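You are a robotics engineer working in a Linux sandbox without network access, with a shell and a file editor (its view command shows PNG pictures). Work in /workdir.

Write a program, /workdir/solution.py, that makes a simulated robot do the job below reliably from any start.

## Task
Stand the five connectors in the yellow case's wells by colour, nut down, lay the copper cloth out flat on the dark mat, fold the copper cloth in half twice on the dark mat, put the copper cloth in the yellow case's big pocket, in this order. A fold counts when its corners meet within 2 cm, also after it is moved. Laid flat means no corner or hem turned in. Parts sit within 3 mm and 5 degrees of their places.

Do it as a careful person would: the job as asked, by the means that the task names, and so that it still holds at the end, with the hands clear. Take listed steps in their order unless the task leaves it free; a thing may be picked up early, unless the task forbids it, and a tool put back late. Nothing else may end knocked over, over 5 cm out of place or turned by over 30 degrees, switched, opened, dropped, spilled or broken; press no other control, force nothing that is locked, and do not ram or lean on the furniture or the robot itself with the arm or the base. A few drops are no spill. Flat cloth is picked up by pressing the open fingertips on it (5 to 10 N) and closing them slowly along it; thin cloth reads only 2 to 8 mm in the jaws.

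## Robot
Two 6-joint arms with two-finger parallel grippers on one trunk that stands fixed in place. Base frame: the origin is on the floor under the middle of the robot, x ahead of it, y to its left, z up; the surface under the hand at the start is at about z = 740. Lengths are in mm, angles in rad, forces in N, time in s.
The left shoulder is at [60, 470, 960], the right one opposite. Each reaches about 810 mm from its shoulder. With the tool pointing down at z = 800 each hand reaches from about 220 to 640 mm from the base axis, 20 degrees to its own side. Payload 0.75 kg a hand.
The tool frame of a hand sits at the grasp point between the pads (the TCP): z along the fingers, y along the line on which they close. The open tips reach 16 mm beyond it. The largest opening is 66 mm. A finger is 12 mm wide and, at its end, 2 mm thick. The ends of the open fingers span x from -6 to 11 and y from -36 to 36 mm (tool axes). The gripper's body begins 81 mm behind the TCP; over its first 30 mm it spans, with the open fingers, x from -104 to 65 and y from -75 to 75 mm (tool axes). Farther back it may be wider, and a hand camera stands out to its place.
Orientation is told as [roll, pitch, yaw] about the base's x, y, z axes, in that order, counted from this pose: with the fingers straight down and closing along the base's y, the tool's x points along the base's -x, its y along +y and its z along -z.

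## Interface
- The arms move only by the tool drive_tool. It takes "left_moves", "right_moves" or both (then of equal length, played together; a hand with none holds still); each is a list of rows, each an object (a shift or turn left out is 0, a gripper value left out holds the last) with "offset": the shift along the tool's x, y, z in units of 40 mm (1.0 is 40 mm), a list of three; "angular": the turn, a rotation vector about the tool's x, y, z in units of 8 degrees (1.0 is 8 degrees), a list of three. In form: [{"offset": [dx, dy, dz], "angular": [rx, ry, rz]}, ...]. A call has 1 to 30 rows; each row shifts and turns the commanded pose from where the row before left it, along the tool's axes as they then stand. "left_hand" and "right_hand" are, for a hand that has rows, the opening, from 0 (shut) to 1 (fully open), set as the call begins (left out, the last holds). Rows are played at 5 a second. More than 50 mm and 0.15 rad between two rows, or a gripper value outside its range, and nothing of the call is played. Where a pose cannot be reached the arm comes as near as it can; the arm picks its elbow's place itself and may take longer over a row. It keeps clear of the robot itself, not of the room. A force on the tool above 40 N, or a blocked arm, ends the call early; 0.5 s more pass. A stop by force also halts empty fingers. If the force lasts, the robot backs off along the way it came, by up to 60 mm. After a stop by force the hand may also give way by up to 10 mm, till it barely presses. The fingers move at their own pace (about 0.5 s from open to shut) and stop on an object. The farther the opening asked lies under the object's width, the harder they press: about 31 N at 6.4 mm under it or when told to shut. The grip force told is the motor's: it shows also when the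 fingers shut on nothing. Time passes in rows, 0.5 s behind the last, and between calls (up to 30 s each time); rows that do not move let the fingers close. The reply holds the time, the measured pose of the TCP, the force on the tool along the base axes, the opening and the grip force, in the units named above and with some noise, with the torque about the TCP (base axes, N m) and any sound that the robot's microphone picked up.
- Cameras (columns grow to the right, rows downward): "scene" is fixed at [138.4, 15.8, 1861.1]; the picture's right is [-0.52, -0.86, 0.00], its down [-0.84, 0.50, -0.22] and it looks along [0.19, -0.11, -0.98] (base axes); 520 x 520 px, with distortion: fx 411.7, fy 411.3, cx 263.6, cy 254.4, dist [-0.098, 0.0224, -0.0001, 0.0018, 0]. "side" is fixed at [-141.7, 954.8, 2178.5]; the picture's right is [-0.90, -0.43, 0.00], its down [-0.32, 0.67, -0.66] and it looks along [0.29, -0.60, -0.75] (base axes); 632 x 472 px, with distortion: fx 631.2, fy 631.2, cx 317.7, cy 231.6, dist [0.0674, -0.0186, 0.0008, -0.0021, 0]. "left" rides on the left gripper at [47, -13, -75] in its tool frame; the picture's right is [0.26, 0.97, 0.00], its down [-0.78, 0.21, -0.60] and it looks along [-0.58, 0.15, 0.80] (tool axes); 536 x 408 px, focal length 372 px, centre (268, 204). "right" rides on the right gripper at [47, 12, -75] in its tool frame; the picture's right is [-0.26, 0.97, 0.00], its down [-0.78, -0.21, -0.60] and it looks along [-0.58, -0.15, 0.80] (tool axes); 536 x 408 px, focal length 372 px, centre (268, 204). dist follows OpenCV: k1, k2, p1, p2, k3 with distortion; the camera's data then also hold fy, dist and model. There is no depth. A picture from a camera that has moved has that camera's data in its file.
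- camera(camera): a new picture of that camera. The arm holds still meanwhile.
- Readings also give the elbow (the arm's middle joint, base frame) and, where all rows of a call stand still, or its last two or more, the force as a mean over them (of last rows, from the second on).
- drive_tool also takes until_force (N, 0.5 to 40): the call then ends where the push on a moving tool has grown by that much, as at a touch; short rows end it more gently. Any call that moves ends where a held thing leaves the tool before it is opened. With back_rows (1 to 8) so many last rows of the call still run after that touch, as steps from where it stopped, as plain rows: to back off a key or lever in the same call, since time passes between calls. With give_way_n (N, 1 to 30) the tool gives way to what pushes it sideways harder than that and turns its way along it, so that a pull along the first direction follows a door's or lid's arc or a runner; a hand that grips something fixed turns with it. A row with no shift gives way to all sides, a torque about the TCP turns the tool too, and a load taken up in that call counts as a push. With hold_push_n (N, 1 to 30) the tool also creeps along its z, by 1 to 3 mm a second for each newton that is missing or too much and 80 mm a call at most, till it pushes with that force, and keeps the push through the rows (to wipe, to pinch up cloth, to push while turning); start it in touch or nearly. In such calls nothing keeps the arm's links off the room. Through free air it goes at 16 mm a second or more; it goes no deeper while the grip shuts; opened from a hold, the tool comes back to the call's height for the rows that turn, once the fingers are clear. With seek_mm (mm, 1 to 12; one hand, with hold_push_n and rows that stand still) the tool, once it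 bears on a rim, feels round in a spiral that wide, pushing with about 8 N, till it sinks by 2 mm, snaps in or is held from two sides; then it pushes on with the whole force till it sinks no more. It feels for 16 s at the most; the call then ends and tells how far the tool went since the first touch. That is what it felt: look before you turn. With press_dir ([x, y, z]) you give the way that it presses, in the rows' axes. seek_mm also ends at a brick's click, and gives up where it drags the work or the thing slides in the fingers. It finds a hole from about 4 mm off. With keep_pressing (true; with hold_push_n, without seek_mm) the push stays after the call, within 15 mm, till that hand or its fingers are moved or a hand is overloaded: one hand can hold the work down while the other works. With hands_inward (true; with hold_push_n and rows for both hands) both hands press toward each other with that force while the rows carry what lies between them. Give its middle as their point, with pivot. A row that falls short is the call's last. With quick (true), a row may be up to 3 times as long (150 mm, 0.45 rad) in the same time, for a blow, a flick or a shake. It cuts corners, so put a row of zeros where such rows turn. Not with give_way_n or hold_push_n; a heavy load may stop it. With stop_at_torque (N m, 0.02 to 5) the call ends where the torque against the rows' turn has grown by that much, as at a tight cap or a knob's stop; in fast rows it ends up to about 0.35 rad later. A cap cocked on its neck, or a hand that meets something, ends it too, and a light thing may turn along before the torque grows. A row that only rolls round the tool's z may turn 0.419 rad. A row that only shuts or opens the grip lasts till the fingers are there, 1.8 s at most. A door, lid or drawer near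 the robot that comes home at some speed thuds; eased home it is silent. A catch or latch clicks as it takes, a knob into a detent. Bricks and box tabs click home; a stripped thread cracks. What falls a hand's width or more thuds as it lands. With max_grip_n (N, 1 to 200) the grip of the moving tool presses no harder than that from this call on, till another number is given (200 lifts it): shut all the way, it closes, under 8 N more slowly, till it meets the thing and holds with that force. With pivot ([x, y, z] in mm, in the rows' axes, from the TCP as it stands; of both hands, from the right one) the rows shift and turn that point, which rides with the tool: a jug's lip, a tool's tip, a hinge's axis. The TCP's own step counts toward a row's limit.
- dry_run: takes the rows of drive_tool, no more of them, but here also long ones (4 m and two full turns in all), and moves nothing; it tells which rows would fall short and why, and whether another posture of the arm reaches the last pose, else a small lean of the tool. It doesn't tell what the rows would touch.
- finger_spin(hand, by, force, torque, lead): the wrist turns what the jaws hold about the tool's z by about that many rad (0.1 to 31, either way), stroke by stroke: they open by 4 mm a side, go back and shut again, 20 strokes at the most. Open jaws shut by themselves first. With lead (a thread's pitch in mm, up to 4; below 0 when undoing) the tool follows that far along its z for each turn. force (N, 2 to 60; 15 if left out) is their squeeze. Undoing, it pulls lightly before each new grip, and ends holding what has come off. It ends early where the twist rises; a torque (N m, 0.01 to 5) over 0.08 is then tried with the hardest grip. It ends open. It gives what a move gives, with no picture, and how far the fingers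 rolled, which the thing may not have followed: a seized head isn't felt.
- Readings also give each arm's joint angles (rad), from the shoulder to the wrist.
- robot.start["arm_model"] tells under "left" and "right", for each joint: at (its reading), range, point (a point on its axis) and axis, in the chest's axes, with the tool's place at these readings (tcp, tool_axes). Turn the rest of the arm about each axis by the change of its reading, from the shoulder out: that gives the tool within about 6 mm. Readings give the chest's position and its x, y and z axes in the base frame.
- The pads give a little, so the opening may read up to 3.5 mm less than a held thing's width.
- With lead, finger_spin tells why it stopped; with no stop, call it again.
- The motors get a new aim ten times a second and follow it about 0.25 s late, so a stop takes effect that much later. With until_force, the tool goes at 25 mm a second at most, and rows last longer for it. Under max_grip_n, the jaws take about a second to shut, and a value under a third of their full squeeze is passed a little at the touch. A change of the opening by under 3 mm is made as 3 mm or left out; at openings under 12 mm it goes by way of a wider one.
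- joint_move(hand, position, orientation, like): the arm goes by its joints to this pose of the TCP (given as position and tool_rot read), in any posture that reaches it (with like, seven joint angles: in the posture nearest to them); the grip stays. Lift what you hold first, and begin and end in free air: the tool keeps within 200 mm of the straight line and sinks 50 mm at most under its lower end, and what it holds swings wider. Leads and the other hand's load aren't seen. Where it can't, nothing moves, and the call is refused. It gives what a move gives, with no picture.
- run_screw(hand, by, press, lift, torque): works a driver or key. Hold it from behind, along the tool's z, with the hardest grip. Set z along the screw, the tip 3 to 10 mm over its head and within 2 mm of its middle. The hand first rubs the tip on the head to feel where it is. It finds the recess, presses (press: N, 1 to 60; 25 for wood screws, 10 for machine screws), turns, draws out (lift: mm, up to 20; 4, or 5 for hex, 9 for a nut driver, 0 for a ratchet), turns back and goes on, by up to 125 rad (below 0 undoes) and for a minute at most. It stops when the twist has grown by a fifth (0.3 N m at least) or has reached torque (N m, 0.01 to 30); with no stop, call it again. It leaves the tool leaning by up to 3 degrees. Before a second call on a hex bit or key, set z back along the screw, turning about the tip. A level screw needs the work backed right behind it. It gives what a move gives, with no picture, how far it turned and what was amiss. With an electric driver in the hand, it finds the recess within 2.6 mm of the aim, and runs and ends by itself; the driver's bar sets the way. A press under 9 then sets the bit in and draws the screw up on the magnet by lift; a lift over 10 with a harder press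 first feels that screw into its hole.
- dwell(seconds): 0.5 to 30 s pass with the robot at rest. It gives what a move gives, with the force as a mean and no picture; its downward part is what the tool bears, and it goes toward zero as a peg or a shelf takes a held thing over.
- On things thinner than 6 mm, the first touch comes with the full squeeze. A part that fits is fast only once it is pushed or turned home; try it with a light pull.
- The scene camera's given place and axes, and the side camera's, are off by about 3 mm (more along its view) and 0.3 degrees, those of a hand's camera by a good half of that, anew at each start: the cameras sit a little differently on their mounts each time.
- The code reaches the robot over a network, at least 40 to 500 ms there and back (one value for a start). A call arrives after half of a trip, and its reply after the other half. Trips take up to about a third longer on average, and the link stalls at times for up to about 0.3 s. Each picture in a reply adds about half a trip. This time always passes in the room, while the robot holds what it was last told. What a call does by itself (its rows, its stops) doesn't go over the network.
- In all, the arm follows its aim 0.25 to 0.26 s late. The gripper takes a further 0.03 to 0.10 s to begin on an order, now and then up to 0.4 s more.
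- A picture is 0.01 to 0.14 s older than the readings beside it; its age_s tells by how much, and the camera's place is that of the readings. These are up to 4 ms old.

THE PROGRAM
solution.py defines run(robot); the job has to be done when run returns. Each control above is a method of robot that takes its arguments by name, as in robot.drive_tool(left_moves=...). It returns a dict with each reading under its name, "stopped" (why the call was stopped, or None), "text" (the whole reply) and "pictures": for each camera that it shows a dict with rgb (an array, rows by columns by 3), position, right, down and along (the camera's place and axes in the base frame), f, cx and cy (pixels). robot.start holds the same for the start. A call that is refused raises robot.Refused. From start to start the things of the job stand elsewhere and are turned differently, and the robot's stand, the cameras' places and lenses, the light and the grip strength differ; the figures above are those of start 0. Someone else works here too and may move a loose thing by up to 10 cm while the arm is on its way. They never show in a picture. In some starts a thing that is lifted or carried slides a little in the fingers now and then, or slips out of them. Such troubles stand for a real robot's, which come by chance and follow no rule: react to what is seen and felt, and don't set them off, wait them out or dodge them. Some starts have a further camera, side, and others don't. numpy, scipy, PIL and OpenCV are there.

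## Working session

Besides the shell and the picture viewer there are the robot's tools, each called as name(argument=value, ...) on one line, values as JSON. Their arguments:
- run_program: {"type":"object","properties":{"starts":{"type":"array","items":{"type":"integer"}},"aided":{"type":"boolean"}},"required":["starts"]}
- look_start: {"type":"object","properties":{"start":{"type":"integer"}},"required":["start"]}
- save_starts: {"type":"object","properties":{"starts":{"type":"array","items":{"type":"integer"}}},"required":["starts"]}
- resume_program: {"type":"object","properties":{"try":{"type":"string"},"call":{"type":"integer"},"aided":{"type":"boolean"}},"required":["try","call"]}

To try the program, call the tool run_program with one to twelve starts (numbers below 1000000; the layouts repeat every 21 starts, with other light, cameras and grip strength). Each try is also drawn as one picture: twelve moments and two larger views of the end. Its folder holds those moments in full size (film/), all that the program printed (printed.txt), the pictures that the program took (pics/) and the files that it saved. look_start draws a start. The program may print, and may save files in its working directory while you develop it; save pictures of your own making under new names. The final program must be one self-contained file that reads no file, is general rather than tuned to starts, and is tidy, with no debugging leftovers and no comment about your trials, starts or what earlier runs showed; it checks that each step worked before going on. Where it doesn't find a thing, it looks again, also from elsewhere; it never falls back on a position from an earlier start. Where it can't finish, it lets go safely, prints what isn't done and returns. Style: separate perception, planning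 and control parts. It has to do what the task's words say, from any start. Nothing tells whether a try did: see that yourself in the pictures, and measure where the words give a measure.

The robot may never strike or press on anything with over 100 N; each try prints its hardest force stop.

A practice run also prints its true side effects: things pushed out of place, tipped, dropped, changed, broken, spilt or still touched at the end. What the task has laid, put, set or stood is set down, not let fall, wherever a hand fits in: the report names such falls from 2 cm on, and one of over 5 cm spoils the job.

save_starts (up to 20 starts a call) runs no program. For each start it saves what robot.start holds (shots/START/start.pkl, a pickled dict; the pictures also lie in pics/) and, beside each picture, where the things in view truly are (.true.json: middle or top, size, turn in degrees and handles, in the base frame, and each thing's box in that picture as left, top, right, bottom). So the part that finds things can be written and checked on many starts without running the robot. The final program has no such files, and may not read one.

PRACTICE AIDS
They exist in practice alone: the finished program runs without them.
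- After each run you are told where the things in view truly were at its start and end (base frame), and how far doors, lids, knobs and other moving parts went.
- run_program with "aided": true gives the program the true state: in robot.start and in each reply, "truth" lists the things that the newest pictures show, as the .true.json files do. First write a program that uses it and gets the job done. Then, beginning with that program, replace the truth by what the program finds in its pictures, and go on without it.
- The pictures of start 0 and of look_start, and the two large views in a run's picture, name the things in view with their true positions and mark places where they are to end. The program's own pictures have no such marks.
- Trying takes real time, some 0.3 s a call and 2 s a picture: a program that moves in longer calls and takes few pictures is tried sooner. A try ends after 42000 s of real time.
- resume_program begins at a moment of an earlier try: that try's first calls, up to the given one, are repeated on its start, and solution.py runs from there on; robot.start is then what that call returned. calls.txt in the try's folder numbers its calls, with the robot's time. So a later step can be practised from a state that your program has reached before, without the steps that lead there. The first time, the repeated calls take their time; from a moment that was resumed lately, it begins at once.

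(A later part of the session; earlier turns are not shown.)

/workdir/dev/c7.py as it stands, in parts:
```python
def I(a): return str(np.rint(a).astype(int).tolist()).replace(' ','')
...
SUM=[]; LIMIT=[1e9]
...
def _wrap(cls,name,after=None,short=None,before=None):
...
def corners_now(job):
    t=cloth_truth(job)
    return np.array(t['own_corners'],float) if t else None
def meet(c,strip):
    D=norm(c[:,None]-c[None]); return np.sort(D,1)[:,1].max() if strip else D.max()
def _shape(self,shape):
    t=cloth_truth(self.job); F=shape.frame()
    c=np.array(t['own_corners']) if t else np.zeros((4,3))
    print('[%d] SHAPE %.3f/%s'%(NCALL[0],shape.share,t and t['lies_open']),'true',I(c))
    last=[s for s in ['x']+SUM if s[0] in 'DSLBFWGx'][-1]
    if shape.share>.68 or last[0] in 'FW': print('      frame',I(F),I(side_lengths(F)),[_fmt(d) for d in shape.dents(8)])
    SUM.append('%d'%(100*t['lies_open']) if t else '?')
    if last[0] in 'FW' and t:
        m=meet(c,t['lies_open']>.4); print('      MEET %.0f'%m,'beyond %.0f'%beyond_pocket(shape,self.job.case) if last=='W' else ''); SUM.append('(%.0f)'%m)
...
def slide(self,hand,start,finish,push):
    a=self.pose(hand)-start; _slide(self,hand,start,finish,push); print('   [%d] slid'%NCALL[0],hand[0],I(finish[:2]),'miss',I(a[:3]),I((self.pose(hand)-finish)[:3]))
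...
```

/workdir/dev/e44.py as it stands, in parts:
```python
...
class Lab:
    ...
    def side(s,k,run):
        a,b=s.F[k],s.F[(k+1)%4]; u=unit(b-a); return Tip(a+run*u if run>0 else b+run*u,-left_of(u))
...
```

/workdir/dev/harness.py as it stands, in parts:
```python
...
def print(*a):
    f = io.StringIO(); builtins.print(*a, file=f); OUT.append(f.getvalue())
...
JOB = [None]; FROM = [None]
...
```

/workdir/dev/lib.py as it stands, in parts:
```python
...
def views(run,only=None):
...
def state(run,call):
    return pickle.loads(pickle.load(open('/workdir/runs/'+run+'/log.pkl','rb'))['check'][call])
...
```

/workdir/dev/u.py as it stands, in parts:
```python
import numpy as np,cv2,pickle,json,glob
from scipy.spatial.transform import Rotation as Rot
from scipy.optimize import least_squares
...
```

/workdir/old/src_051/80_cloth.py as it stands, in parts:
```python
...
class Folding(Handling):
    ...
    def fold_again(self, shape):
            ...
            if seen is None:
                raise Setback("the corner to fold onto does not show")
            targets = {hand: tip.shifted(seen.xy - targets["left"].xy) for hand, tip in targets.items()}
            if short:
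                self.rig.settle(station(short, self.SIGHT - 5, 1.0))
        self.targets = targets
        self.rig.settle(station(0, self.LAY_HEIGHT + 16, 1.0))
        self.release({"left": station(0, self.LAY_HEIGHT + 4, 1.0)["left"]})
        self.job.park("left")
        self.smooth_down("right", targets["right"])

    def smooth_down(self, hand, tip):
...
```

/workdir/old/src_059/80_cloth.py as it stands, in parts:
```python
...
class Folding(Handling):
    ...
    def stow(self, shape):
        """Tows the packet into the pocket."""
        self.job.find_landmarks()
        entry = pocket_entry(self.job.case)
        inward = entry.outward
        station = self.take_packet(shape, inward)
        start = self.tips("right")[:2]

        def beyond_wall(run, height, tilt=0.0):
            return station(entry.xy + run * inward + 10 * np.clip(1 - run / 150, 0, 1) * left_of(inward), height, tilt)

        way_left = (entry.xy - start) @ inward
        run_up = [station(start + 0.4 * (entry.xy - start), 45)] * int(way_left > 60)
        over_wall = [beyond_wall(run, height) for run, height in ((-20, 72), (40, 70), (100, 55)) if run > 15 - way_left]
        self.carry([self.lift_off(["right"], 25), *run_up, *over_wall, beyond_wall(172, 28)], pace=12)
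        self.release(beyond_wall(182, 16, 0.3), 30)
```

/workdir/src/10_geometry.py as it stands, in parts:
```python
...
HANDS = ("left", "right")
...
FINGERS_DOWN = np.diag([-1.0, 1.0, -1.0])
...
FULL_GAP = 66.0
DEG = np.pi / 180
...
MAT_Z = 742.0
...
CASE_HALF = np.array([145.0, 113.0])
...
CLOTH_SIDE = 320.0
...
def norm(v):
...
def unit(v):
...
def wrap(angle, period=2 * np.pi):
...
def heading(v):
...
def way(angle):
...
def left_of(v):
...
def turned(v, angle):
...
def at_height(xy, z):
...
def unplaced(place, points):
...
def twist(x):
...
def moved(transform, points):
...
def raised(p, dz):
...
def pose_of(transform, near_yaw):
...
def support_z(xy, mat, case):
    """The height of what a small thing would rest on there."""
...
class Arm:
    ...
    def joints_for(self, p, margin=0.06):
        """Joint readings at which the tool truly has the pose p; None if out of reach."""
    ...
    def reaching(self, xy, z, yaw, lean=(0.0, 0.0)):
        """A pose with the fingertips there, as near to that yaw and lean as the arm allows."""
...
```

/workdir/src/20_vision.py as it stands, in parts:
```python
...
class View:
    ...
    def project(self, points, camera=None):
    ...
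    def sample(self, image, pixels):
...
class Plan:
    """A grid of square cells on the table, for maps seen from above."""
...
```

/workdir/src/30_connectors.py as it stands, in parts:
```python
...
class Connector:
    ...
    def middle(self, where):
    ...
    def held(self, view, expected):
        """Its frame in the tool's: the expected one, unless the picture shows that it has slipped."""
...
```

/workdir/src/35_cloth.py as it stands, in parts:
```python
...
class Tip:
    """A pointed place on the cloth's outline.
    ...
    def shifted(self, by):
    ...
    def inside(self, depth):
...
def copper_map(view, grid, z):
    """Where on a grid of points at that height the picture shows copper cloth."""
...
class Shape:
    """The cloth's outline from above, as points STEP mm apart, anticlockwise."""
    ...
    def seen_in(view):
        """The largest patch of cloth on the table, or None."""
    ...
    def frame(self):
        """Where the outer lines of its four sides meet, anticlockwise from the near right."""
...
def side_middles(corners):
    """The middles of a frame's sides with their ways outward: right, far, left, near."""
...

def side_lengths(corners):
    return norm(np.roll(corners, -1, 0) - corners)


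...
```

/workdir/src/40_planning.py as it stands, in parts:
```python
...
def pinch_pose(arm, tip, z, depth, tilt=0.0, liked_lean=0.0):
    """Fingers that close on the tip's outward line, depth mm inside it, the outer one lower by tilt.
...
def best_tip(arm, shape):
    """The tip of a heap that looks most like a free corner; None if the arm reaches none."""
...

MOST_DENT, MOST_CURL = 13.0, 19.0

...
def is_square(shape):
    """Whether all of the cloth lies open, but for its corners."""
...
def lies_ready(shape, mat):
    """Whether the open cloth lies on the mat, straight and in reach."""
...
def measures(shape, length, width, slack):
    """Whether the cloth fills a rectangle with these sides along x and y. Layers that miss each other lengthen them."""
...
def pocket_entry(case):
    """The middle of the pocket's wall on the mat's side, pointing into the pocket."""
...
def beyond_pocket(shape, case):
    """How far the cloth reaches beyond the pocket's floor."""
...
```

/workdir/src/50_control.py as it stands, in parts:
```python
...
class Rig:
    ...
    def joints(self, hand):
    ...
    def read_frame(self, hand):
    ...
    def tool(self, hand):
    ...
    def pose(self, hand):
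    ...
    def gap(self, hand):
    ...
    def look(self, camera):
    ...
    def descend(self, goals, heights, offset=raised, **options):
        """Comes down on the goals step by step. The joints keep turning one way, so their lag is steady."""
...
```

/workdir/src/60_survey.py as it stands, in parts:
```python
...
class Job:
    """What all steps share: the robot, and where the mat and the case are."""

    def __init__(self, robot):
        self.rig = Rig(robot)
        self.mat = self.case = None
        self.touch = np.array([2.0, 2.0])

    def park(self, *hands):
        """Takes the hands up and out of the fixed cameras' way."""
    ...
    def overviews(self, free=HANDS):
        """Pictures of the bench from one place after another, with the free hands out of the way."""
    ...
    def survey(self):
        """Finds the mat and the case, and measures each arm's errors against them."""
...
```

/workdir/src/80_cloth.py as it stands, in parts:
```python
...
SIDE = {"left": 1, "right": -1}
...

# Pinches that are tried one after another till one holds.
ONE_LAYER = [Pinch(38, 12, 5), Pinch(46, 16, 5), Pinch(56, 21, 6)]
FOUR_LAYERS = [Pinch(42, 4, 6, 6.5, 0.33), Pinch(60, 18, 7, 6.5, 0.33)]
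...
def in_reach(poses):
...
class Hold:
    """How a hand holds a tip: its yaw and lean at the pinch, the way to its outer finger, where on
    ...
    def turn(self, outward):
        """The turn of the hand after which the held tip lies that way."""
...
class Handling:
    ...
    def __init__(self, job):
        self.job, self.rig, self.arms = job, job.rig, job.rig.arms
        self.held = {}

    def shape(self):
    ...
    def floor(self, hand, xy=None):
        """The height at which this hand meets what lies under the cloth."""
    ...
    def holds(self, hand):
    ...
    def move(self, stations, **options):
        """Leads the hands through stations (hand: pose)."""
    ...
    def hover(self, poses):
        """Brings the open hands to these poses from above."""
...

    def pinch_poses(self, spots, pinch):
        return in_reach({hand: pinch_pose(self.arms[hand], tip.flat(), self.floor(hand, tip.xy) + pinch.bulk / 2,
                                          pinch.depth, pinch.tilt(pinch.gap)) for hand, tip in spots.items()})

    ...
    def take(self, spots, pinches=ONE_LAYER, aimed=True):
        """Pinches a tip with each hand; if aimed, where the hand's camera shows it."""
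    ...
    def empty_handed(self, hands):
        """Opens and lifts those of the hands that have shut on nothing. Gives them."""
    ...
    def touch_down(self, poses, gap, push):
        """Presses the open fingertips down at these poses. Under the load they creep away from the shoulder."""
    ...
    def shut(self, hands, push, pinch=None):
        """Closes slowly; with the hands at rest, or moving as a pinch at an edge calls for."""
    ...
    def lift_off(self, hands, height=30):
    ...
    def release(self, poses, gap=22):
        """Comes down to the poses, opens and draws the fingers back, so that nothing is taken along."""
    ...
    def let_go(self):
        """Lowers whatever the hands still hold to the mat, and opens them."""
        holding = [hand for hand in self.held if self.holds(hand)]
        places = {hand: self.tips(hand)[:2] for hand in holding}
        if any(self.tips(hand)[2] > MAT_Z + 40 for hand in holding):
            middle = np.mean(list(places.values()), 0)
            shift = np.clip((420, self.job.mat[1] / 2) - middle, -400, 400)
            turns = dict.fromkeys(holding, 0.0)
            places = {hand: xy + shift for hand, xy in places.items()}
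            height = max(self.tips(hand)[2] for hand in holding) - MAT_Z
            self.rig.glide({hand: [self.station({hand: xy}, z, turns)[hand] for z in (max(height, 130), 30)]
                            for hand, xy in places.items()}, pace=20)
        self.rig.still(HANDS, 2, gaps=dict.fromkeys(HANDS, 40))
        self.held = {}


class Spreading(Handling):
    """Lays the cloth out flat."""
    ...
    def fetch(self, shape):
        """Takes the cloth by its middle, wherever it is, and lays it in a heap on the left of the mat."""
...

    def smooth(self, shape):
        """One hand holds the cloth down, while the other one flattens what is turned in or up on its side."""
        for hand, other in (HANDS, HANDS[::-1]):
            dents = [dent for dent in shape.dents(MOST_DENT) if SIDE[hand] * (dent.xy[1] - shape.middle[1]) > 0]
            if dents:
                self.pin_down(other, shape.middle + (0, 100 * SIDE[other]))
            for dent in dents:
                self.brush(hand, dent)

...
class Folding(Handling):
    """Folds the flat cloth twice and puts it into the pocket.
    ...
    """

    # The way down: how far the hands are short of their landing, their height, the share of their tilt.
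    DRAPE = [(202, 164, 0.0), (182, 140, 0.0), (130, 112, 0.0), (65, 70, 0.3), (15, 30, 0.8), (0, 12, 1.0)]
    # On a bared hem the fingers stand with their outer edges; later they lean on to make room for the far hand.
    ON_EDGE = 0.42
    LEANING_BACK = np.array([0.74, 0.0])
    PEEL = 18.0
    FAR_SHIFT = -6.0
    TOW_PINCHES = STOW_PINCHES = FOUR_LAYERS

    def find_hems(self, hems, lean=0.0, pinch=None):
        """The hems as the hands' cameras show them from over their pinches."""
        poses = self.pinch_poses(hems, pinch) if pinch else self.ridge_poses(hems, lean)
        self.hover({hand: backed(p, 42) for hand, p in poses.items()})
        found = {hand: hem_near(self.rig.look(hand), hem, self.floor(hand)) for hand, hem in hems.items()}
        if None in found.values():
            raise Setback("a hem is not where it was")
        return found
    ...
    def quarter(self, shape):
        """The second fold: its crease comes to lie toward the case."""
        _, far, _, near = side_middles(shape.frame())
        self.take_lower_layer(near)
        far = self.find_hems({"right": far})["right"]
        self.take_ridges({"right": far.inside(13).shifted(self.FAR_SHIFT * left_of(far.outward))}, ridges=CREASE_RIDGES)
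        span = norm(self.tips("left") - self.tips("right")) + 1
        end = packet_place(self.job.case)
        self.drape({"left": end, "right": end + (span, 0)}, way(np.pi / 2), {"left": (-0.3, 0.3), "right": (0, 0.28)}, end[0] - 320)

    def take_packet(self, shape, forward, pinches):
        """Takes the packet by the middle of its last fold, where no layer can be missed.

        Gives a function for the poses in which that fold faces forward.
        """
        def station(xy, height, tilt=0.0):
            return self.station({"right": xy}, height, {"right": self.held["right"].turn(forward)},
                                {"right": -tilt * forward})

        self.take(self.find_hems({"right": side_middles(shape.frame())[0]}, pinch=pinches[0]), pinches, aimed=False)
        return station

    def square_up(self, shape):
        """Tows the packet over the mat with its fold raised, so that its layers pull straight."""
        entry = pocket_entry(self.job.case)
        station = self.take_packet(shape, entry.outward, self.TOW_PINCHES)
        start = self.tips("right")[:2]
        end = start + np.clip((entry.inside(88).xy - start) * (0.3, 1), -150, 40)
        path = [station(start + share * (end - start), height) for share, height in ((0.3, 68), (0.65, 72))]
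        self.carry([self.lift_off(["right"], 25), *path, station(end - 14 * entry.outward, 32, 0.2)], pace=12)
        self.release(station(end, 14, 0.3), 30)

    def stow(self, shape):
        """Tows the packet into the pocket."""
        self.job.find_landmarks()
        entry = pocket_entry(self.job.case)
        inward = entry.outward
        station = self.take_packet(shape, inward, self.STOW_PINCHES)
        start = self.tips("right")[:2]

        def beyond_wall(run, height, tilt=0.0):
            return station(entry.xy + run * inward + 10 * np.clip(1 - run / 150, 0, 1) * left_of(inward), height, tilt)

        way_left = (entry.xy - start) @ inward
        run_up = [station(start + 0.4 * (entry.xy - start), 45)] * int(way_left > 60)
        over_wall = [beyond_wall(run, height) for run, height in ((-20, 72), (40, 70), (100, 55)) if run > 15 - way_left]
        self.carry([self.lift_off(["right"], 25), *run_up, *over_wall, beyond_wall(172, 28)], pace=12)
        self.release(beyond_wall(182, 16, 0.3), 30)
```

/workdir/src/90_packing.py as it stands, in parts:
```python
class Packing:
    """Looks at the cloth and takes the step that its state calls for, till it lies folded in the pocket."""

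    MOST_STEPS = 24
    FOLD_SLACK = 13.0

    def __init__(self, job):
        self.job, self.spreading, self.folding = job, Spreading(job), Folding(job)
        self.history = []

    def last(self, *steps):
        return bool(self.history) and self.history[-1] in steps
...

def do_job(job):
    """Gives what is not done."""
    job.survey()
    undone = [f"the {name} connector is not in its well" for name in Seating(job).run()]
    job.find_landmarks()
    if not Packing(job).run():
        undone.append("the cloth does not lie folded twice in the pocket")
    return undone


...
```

```bash
cd /workdir; cp -r src old/src_061; python3 - <<'E'
import re
p='src/35_cloth.py'; s=open(p).read()
s=s.replace('''def side_lengths(corners):''','''def frame_tips(corners):
    """A frame's corners with their ways outward: near right, far right, far left, near left."""
    return [Tip(corners[k], unit(corners[k] - corners[k - 1]) + unit(corners[k] - corners[k - 3])) for k in range(4)]


def side_lengths(corners):''')
s+='''

def bluntness(view, corner, z):
    """By how much a corner of the flat cloth is cut off, as a hand's camera shows it."""
    plan = Plan(corner.xy - 60, corner.xy + 60, 0.75)
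    points = plan.xy[copper_map(view, plan.xy, z) > 0]
    if not len(points):
        return 60.0
    slant = 0.6
    right, ahead, left = ((points @ turned(corner.outward, angle)).max() for angle in (-slant, 0.0, slant))
    return ((right + left) / 2 / np.cos(slant) - ahead) / np.tan(slant)


def innermost_line(shade):
    """The thin dark line that crosses all rows of a grey picture nearest to its plain first columns.

    Gives its column in each row.
    """
    slopes = np.arange(-2, 3)
    curvatures = [ndimage.gaussian_filter(shade, 1.6, order=order) for order in ((2, 0), (1, 1), (0, 2))]
    gains = []
    for slope in slopes:
        a, b = unit((-slope, 1))
        ridge = a * a * curvatures[0] + 2 * a * b * curvatures[1] + b * b * curvatures[2]
        ridge = sum(np.roll(ridge, (k, k * slope), (0, 1)) for k in range(-int(7 * b), int(7 * b) + 1))
        grain = 1.48 * np.median(np.abs(ridge[:, :60])) + 1e-6
        strength = np.clip(ridge / grain - 1.7, -1, 1.2) * np.exp((200 - np.arange(shade.shape[1])) / 80)
        gains.append(strength - 0.25 * (abs(slope) != 1))
    total, steps = np.zeros(shade.shape[1]), []
    for gain in np.swapaxes(gains, 0, 1):
        options = gain + [ndimage.shift(total, slope, order=0, cval=-1e9) for slope in slopes]
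        total = options.max(0)
        steps.append(slopes[options.argmax(0)])
    columns = [int(total.argmax())]
    for step in steps[:0:-1]:
        columns.append(columns[-1] - step[columns[-1]])
    return columns[::-1]


class Stack:
    """The free corners of the folded cloth from close by: the top layer's, and those that show under it.

    spread is how far apart they lie, offset the way from the top one to the others.
    """

    def __init__(self, view, corner, z):
        across, along = np.arange(-50, 50.1, 0.5), np.arange(-115, 20, 0.5)
        grid = corner.xy + across[:, None, None] * left_of(corner.outward) + along[None, :, None] * corner.outward
        shade = view.sample(view.logs.mean(-1), view.project(at_height(grid, z + 6)))
        edge = grid[np.arange(len(grid)), innermost_line(shade)]
        reach = ndimage.gaussian_filter1d(edge @ corner.outward, 2)
        self.top = edge[reach > reach.max() - 0.7].mean(0)

        chroma = view.sample(cv2.GaussianBlur(view.chroma, (0, 0), 1), view.project(at_height(grid, z + 2)))
        alike = norm(chroma - np.median(chroma[:, :60], (0, 1))) < 0.4
        patches = ndimage.label(ndimage.binary_opening(alike, np.ones((3, 3))))[0]
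        cloth = grid[patches == np.bincount(patches[:, :60].ravel()).argmax()]
        lower = np.array([cloth[(cloth @ turned(corner.outward, angle)).argmax()] for angle in (-0.45, 0.45)])
        self.offset = lower.mean(0) - self.top
        self.spread = max(*norm(lower - self.top), norm(lower[0] - lower[1]))
'''
open(p,'w').write(s)

p='src/80_cloth.py'; s=open(p).read()
s=s.replace('''# Pinches that are tried one after another till one holds.''','''class Underhand(Pinch):
    def sweep(self, gap, outer, count):
        return super().sweep(gap, -outer, count)


# Pinches that are tried one after another till one holds.''')
s=s.replace('''    def pinch_poses(self, spots, pinch):''','''    def look_along(self, sights, run):
        """Close-ups of places (hand: tip) along their outward ways, as far as the hands turn, from run mm short of them."""
        poses = {}
        for hand, sight in sights.items():
            bearing = self.arms[hand].bearing(sight.xy)
            yaw = bearing + np.clip(wrap(heading(sight.outward) - bearing), -2.1, 2.1)
            over_case = (np.abs(unplaced(self.job.case, sight.xy)) < CASE_HALF).all()
            poses[hand] = self.arms[hand].reaching(sight.xy - run * way(yaw), 853 if over_case else 815, yaw)
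        self.move([poses], pace=45, rest=1, gaps=dict.fromkeys(poses, FULL_GAP))
        return {hand: self.rig.look(hand) for hand in sights}

    def pinch_poses(self, spots, pinch):''')
s=s.replace('''    def smooth(self, shape):
        """One hand holds the cloth down, while the other one flattens what is turned in or up on its side."""
        for hand, other in (HANDS, HANDS[::-1]):
            dents = [dent for dent in shape.dents(MOST_DENT) if SIDE[hand] * (dent.xy[1] - shape.middle[1]) > 0]
''','''    def find_dents(self, shape):
        """Finds where the open cloth is turned in. Seen from over the cloth, a corner that is only raised looks whole."""
        corners = frame_tips(shape.frame())
        self.dents = [dent for dent in shape.dents(MOST_DENT) if all(norm(dent.xy - tip.xy) > 45 for tip in corners)]
        near_right, far_right, far_left, near_left = corners
        for tips in ({"left": far_left, "right": far_right}, {"left": near_left, "right": near_right}):
            for hand, view in self.look_along(tips, 75).items():
                depth = bluntness(view, tips[hand], MAT_Z + 2)
                if depth > MOST_BLUNT:
                    self.dents.append(Tip(tips[hand].inside(depth + 4).xy, tips[hand].outward, flaw=depth + 4))
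        return self.dents

    def smooth(self, shape):
        """One hand holds the cloth down, while the other one flattens what is turned in or up on its side."""
        for hand, other in (HANDS, HANDS[::-1]):
            dents = [dent for dent in self.dents if SIDE[hand] * (dent.xy[1] - shape.middle[1]) > 0]
''')
s=s.replace("    FAR_SHIFT = -6.0\n    TOW_PINCHES = STOW_PINCHES = FOUR_LAYERS\n","    FOLD_TILT, FOLD_RUN = 0.62, 10.0\n")
s=s.replace("far.inside(13).shifted(self.FAR_SHIFT * left_of(far.outward))","far.inside(13)")
a=s.index("    def take_packet(self"); b=s.index("    def square_up(self")
s=s[:a]+'''    def take_fold(self, fold, run, tilt):
        """Slides the outer finger under the fold and brings the inner one down on it, which pleats no layer."""
        pinch = Underhand(36, 0, 3)

        def under(depth):
            z = self.floor("right", fold.xy) + pinch.gap / 2 * np.sin(tilt)
            return in_reach({"right": pinch_pose(self.arms["right"], fold, z, depth + pinch.gap / 2 * np.cos(tilt), tilt)})

        start, finish = under(-11), under(run)
        self.rig.descend(start, [32, 20], gaps={"right": pinch.gap})
        self.touch_down(start, pinch.gap, pinch.push)
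        self.rig.slide("right", start["right"], finish["right"], pinch.push)
        self.held["right"] = Hold(self.rig.pose("right"), pinch.gap, fold)
        self.shut(["right"], pinch.push, pinch)
        return not self.empty_handed(["right"])

    def take_packet(self, shape, forward):
        """Takes the packet by the middle of its last fold, where no layer can be missed.

        Gives a function for the poses in which that fold faces forward.
        """
        def station(xy, height, tilt=0.45):
            return self.station({"right": xy}, height, {"right": self.held["right"].turn(forward)},
                                {"right": -tilt * forward})

        fold = side_middles(shape.frame())[0]
        room = (pocket_entry(self.job.case).xy - fold.xy) @ fold.outward
        for run in (self.FOLD_RUN, self.FOLD_RUN + 10):
            fold = self.find_hems({"right": fold}, pinch=FOUR_LAYERS[0])["right"]
            if self.take_fold(fold, run, self.FOLD_TILT if room > 160 else 0.62):
                return station
        self.take(self.find_hems({"right": fold}, pinch=FOUR_LAYERS[0]), FOUR_LAYERS, aimed=False)
        return station

    def look_at_stack(self, shape):
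        """Gives how far apart the packet's free corners lie."""
        corner = frame_tips(shape.frame())[3]
        z = support_z(shape.middle, self.job.mat, self.job.case)
        hand = "left" if z == MAT_Z else "right"
        view = self.look_along({hand: Tip(corner.xy, -corner.outward)}, 45)[hand]
        self.stack = Stack(view, corner, z)
        return self.stack.spread

    def draw_top(self, shape):
        """Draws the packet's upper half out over the corners of the lower one."""
        arm, stack = self.arms["left"], self.stack
        xy = stack.top - 32 * frame_tips(shape.frame())[3].outward
        start = arm.reaching(xy, self.floor("left") + 6, arm.bearing(xy))
        self.hover({"left": raised(start, 45)})
        self.rig.descend({"left": start}, [30, 20], gaps={"left": 8})
        self.touch_down({"left": start}, 8, 3)
        start[:2] = self.rig.pose("left")[:2]
        shift = unit(stack.offset) * np.clip(norm(stack.offset), 7, 30)
        self.rig.slide("left", start, start + np.r_[shift, 0, 0, 0, 0], 3)
        self.move([self.lift_off(["left"], 12), self.lift_off(["left"], 45)], pace=15)

'''+s[b:]
s=s.replace('''        entry = pocket_entry(self.job.case)
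        station = self.take_packet(shape, entry.outward, self.TOW_PINCHES)''','''        self.job.park("left")
        entry = pocket_entry(self.job.case)
        station = self.take_packet(shape, entry.outward)''')
s=s.replace("station(end - 14 * entry.outward, 32, 0.2)], pace=12)\n        self.release(station(end, 14, 0.3), 30)","station(end - 14 * entry.outward, 32)], pace=12)\n        self.release(station(end, 14), 30)")
s=s.replace("self.take_packet(shape, inward, self.STOW_PINCHES)","self.take_packet(shape, inward)")
s=s.replace("def beyond_wall(run, height, tilt=0.0):","def beyond_wall(run, height, tilt=0.45):")
s=s.replace("beyond_wall(172, 28)], pace=12)","beyond_wall(172, 28, 0.3)], pace=12)")
open(p,'w').write(s)

p='src/40_planning.py'; s=open(p).read()
s=s.replace("MOST_DENT, MOST_CURL = 13.0, 19.0","MOST_DENT, MOST_BLUNT = 13.0, 9.0")
open(p,'w').write(s)

p='src/90_packing.py'; s=open(p).read()
a=s.index("    MOST_STEPS = 24"); b=s.index("def do_job")
s=s[:a]+'''    MOST_STEPS = 45
    FOLD_SLACK = 13.0
    # How far apart the corners may look: to need no more care, and to pass.
    NEAT, MOST_SPREAD = 11.0, 16.5

    def __init__(self, job):
        self.job, self.spreading, self.folding = job, Spreading(job), Folding(job)
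        self.history = []

    def last(self, *steps):
        return bool(self.history) and self.history[-1] in steps

    def twice(self, step):
        return self.history[-2:] == [step] * 2

    def next_step(self, shape):
        """What to do with cloth of that shape; None if it is packed."""
        spreading, folding, half = self.spreading, self.folding, CLOTH_SIDE / 2
        if self.last(folding.stow) and beyond_pocket(shape, self.job.case) < 6:
            return None if folding.look_at_stack(shape) < self.MOST_SPREAD else spreading.fetch
        if self.last(folding.stow) and measures(shape, half, half, self.FOLD_SLACK + 15):
            return folding.stow
        if self.last(folding.quarter) and measures(shape, half, half, 40):
            return folding.square_up
        if self.last(folding.square_up, folding.draw_top) and measures(shape, half, half, 40):
            spread, square = folding.look_at_stack(shape), measures(shape, half, half, self.FOLD_SLACK)
            if spread > self.NEAT and not self.twice(folding.draw_top):
                return folding.draw_top
            if spread < self.MOST_SPREAD and square:
                return folding.stow
            if self.history[-4:].count(folding.square_up) == 1:
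                return folding.square_up
        if self.last(folding.halve, folding.quarter) and measures(shape, half, CLOTH_SIDE, self.FOLD_SLACK):
            return folding.quarter
        if is_square(shape) and lies_ready(shape, self.job.mat):
            if not spreading.find_dents(shape):
                return folding.halve
            if not self.last(spreading.smooth):
                return spreading.smooth
        if shape.share > 0.68:
            return spreading.lay_again
        folded = self.last(folding.halve, folding.quarter, folding.square_up, folding.draw_top, folding.stow)
        stuck = folded or self.twice(spreading.open_out) or not best_tip(self.job.rig.arms["left"], shape)
        return spreading.fetch if stuck else spreading.open_out

    def run(self):
        """Gives whether the folded cloth lies in the pocket."""
        for _ in range(self.MOST_STEPS):
            shape = self.spreading.shape()
            try:
                step = self.next_step(shape)
                if step is None:
                    return True
                self.history.append(step)
                step(shape)
            except Setback:
                self.spreading.let_go()
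                self.folding.let_go()
        return False


'''+s[b:]
open(p,'w').write(s)
E
grep -n "class Plan" -A18 src/*.py | head -30; cat dev/t59.py | head -40
```

```text
src/20_vision.py:265:class Plan:
src/20_vision.py-266-    """A grid of square cells on the table, for maps seen from above."""
src/20_vision.py-267-
src/20_vision.py-268-    def __init__(self, low, high, cell):
src/20_vision.py-269-        self.low, self.cell = np.array(low, float), cell
src/20_vision.py-270-        xs, ys = (np.arange(a, b, cell) for a, b in zip(low, high))
src/20_vision.py-271-        self.xy = np.stack(np.meshgrid(xs, ys), -1)
src/20_vision.py-272-        self.shape = self.xy.shape[:2]
src/20_vision.py-273-
src/20_vision.py-274-    def to_cells(self, xy):
src/20_vision.py-275-        return (np.asarray(xy, float)[..., :2] - self.low) / self.cell
src/20_vision.py-276-
src/20_vision.py-277-    def to_xy(self, cells):
src/20_vision.py-278-        return np.asarray(cells, float) * self.cell + self.low
src/20_vision.py-279-
src/20_vision.py-280-    def holds(self, xy):
src/20_vision.py-281-        cells = self.to_cells(xy)
src/20_vision.py-282-        return ((cells >= 0) & (cells <= np.array(self.shape[::-1]) - 1)).all(-1)
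src/20_vision.py-283-
from lib import *
# offline reach of lab moves
st=state('060_start85',100); rd=st['rig']['readings']; chest=np.array(rd['chest position']); arms={h:Arm(rd['arm_model'][h],chest) for h in HANDS}
for x0 in (315,340,385):
  for name,h,t in [('end','left',Tip((x0+52,107),(0,1))),('end','left',Tip((x0+52,70),(0,1))),('far','left',Tip((x0+182,45),(1,0))),('far','left',Tip((x0+145,35),(1,0))),('crease','right',Tip((x0+45,-70),(0,-1))),('crease','right',Tip((x0+120,-70),(0,-1)))]:
    p=ridge_pose(arms[h],t,744,0); print(x0,name,None if p is None else (p[:3].round(),(p[3:]/DEG).round()))
```

```bash
cd /workdir; python3 - <<'E'
p='src/80_cloth.py'; s=open(p).read()
s=s.replace('''        self.job, self.rig, self.arms = job, job.rig, job.rig.arms
        self.held = {}
''','''        self.job, self.rig, self.arms, self.held = job, job.rig, job.rig.arms, job.held
''')
s=s.replace('''gaps=dict.fromkeys(HANDS, 40))
        self.held = {}''','''gaps=dict.fromkeys(HANDS, 40))
        self.held.clear()''')
open(p,'w').write(s)
p='src/60_survey.py'; s=open(p).read()
s=s.replace("        self.touch = np.array([2.0, 2.0])\n","        self.touch = np.array([2.0, 2.0])\n        self.held = {}\n")
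s=s.replace('"""What all steps share: the robot, and where the mat and the case are."""','"""What all steps share: the robot, where the mat and the case are, and how the hands hold the cloth."""')
open(p,'w').write(s)
p='src/90_packing.py'; s=open(p).read()
s=s.replace('''            if self.history[-4:].count(folding.square_up) == 1:
                return folding.square_up
''','').replace("                self.spreading.let_go()\n                self.folding.let_go()\n","                self.spreading.let_go()\n")
open(p,'w').write(s)
E
cat > dev/c8.py <<'E'
ORDER=[[0,1,2,3]]
def _order(self,shape):
    c=corners_now(self.job)
    if c is None: return
    m=c.mean(0); ORDER[0]=[int(np.argmax((c[:,:2]-m[:2])@d)) for d in ((-1,-1),(1,-1),(1,1),(-1,1))]; print('   order',ORDER[0])
_wrap(Folding,'halve',before=_order)
def REL(job):
    c=corners_now(job)
    if c is None: return ''
    c=c[ORDER[0]]; return ' '.join(I(c[k]-c[0]) for k in (1,2,3))+' bottom '+I(c[0])+' 3d %.0f'%meet(c,0)
def _stack(self,r,shape):
    print('   [%d] STACK %.1f'%(NCALL[0],r),'offset',I(self.stack.offset),'top',I(self.stack.top),REL(self.job)); SUM.append('e%.0f'%r)
_wrap(Folding,'look_at_stack',_stack)
_wrap(Folding,'draw_top',short='Dt')
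_bl=bluntness
def bluntness(view,corner,z):
    r=_bl(view,corner,z); c=corners_now(JOB[0]); t=''
    if c is not None:
        k=norm(c[:,:2]-corner.xy).argmin(); d=np.sort(norm(c-c[k]))[1:3]; t='short %.0f z %.0f sides %s'%((corner.xy-c[k,:2])@corner.outward,c[k,2]-743,I(d))
    print('   [%d] BLUNT %.1f'%(NCALL[0],r),I(corner.xy),t); return r
def _fold(self,r,fold,run,tilt): print('   [%d] FOLDGRIP'%NCALL[0],'run %d tilt %.2f'%(run,tilt),'held' if r else 'MISSED',I(fold.xy),REL(self.job)); SUM.append('g%.0f'%self.rig.gap('right') if r else 'm')
_wrap(Folding,'take_fold',_fold)
E
cat > dev/e45.py <<'E'
def experiment(job):
    LIMIT[0]=640
    k=zlib.crc32(str([job.rig.readings[h+'_wrist_force'] for h in HANDS]).encode())
    Folding.FOLD_RUN,Folding.FOLD_TILT=(7,15)[k%2],(.62,.85)[k//2%2]
    SUM.append('r%d/%.2f:'%(Folding.FOLD_RUN,Folding.FOLD_TILT))
    try:
        job.survey(); print('mat',job.mat,'case',job.case)
        while True:
            P=Packing(job); SUM.append('END%d t%d|'%(P.run(),job.rig.readings['clock']))
            if job.rig.readings['clock']>480: break
            try: P.spreading.fetch(Shape.seen_in(next(job.overviews())))
            except Setback: P.spreading.let_go()
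    except TimeUp: SUM.append('TIME')
    finally: builtins.print(*SUM,'t%d'%job.rig.readings['clock'])
E
cd dev; sed -i "s/if s\[0\] in 'DSLBFWGx'\]\[-1\]/if s[0] in 'DSLBFWGx'][-1].replace('Dt','Ft')/" c7.py; cat fake.py | head -60; python3 build.py c7.py,c8.py,e45.py && python3 lint.py | head
```

```text
import sys,pickle,json,glob,os,numpy as np,cv2,traceback
src=open('/workdir/solution.py').read(); G={}; exec(compile(src,'solution.py','exec'),G)
st=pickle.loads(pickle.load(open('/workdir/runs/046_start5/log.pkl','rb'))['check'][60]); rd=st['rig']['readings']
G['Rig'].call=lambda self,c,**a:dict(stopped=None,text='')
print('ok')
unused local a set_tone
unused local b set_tone
unused local along box
unused local pixels best_camera_turn
unused local normals best_camera_turn
unused local ring silhouette
unused local well find
unused local stations __init__
unused local box corners
unused local middles side_middles
```

```bash
cd /workdir/dev; cat > t67.py <<'E'
from lib import *
# kinematic stand-in: catches exceptions and unreachable poses in the cloth steps
def fake(run,call):
    st=state(run,call); rd=st['rig']['readings']
    class R:
        start=rd
        def drive_tool(s,**a):
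            for h in HANDS:
                if h+'_hand' in a: rd[h+'_finger_gap']=max(4,66*a[h+'_hand'])
                T=aim[h]
                for m in a.get(h+'_moves',[]):
                    T=T@twist(np.r_[np.array(m['angular'])*8*DEG,np.array(m['offset'])*40])
                    p=pose_of(T,plain[h].bearing(T[:3,3])-q[h][5]*plain[h].roll_sign); j=plain[h].joints_for(p,0)
                    if j is None: print('   unreachable',h,p[:3].round(),(p[3:]/DEG).round())
                    else: q[h]=j
                    rows[0]+=1/len([k for k in a if k.endswith('_moves')])
                aim[h]=T; rd[h+'_position']=T[:3,3]; rd[h+'_tool_rot']=Rotation.from_matrix(T[:3,:3]@FINGERS_DOWN).as_euler('xyz'); rd[h+'_joint angles']=np.insert(q[h],2,0)
            return dict(rd,stopped=None,text='')
    job=Job(R()); job.__dict__.update(st['job']); rig=job.rig; rig.fixed_cameras=['scene']
    aim={h:rig.read_frame(h) for h in HANDS}; q={h:rig.joints(h) for h in HANDS}; plain=rig.arms; rows=[0]
    return job,rows
if __name__=='__main__':
  for run in ['060_start85','060_start86','060_start87','060_start89','060_start90','060_start92','060_start94']:
    V=views(run); sc=[v for v in V if v.camera=='scene']; S=[(v,Shape.seen_in(v)) for v in sc]
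    flat=[s for v,s in S if s and s.share>.95][-1]; pk=[(v,s) for v,s in S if s and .22<s.share<.3 and v.call>150]
    job,rows=fake(run,pk[0][0].call); close=[v for v in V if v.camera=='left'][-1]
    def look(c): p=job.rig.pose(c if c in HANDS else 'left'); print('   look',c,p[:3].round(),(p[3:]/DEG).round()); return close
    job.rig.look=look; job.find_landmarks=lambda:job.park(*HANDS); hem_near=lambda v,h,z:h
    import lib; lib.hem_near=hem_near
    P=Packing(job); print(run,job.mat[:2].round()); f=P.folding; f.FOLD_TILT=.85
    _s=f.shut
    def shut(*a): p=job.rig.pose('right'); print('   shut at',p[:3].round(),(p[3:]/DEG).round(),'outer tip',moved(job.rig.tool('right'),(0,-18,16)).round()); _s(*a); print('   after',moved(job.rig.tool('right'),(0,0,16)).round())
    f.shut=shut
    print(P.spreading.find_dents(flat)); f.square_up(pk[0][1]); print(f.look_at_stack(pk[1][1])); f.stack.top=pk[1][1].frame()[3]; f.draw_top(pk[1][1]); f.stow(pk[-2][1]); job.park(*HANDS); f.look_at_stack(pk[-1][1])
E
python3 t67.py 2>&1 | cut -c1-150 | head -70
```

```text
060_start85 [432. -28.]
   look left [540. 113. 831.] [46.  3. -2.]
   look right [ 536. -107.  831.] [-44.   3.   2.]
   look left [341. 157. 831.] [-177.    0.    0.]
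   look right [ 338. -172.  831.] [177.   0.   0.]
[<lib.Tip object at 0x7eff087f2f90>, <lib.Tip object at 0x7eff0883aad0>, <lib.Tip object at 0x7eff21f24d50>]
   look right [399. -95. 804.] [ 0. -0. 10.]
   shut at [397. -79. 766.] [ 0. -2. 49.] outer tip [397. -79. 741.]
   after [397. -81. 739.]
   look left [295. -13. 831.] [-40.  -0.  -0.]
92.11504037920467
   look right [ 464. -467.  805.] [-4.  1. 10.]
   shut at [ 465. -446.  766.] [-4.  2. 35.] outer tip [ 464. -451.  743.]
   after [ 464. -453.  741.]
   look right [ 369. -264.  869.] [-50.  -0.  -0.]
060_start86 [428. -34.]
   look left [520. 112. 831.] [47.  0. -0.]
   look right [ 531. -110.  831.] [-43.   1.   1.]
   look left [328. 159. 831.] [-179.    0.    0.]
   look right [ 338. -173.  831.] [176.  -0.  -0.]
[<lib.Tip object at 0x7eff222b0d00>, <lib.Tip object at 0x7eff222b0de0>, <lib.Tip object at 0x7eff222b0f30>, <lib.Tip object at 0x7eff222b0ec0>]
   look right [400. -96. 804.] [ 1. -0. 10.]
   shut at [399. -80. 766.] [ 1. -1. 49.] outer tip [399. -80. 741.]
   after [399. -82. 739.]
   look left [292. -17. 831.] [-41.   0.   0.]
100.0
   look right [ 459. -482.  805.] [ 4. -1. 10.]
   shut at [ 456. -460.  766.] [ 4. -2. 35.] outer tip [ 457. -466.  743.]
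   after [ 457. -468.  741.]
   look right [ 334. -294.  869.] [-40.  -0.  -0.]
060_start87 [482. -79.]
   look left [544.  50. 830.] [ 47.  13. -11.]
   look right [ 557. -175.  831.] [-44.   0.   0.]
   look left [354.  95. 831.] [-180.   -0.   -0.]
   look right [ 355. -240.  831.] [168.   0.   0.]
[<lib.Tip object at 0x7eff222b0ad0>, <lib.Tip object at 0x7eff222b0910>, <lib.Tip object at 0x7eff222b08a0>, <lib.Tip object at 0x7eff222b1160>]
   look right [424. -96. 803.] [ 1. -0. 10.]
   shut at [423. -81. 765.] [ 1. -1. 49.] outer tip [423. -81. 741.]
   after [423. -83. 739.]
   look left [316. -48. 831.] [-38.  -0.   0.]
108.72815872624713
   look right [ 457. -239.  803.] [ 6. -1. 10.]
   shut at [ 453. -218.  764.] [ 6. -4. 35.] outer tip [ 454. -223.  740.]
   after [ 454. -226.  739.]
   look right [ 402. -338.  869.] [-44.   0.   0.]
060_start89 [427. -32.]
   look left [531. 114. 831.] [47.  1. -1.]
   look right [ 536. -106.  831.] [-43.   3.   2.]
   look left [331. 156. 831.] [-178.    0.    0.]
   look right [ 337. -175.  831.] [176.  -0.   0.]
[<lib.Tip object at 0x7eff222b1080>, <lib.Tip object at 0x7eff222b09f0>, <lib.Tip object at 0x7eff222b0de0>, <lib.Tip object at 0x7eff222b1240>]
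   look right [ 295. -177.  803.] [-2.  0. 10.]
   shut at [ 291. -156.  765.] [-2. -4. 36.] outer tip [ 289. -161.  741.]
   after [ 289. -164.  739.]
   look left [277. 105. 831.] [-44.  -0.   0.]
109.6186571711221
   look right [ 416. -204.  802.] [ 3. -1. 10.]
   shut at [ 414. -183.  764.] [ 3. -2. 35.] outer tip [ 414. -188.  740.]
   after [ 414. -191.  738.]
   look right [ 350. -283.  869.] [-47.  -0.  -0.]
060_start90 [429. -31.]
   look left [555.  95. 831.] [44.  8. -6.]
   look right [ 547. -128.  831.] [-46.   3.   2.]
   look left [355. 151. 831.] [-176.   -0.   -0.]
   look right [ 347. -184.  831.] [174.   0.   0.]
[<lib.Tip object at 0x7eff222b0910>, <lib.Tip object at 0x7eff222b0ad0>, <lib.Tip object at 0x7eff222b0fa0>, <lib.Tip object at 0x7eff222b0c20>]
   look right [397. -93. 804.] [ 1. -0. 10.]
   shut at [394. -78. 766.] [ 1. -3. 49.] outer tip [393. -78. 742.]
   after [393. -80. 740.]
   look left [285. -21. 831.] [-37.  -0.   0.]
```

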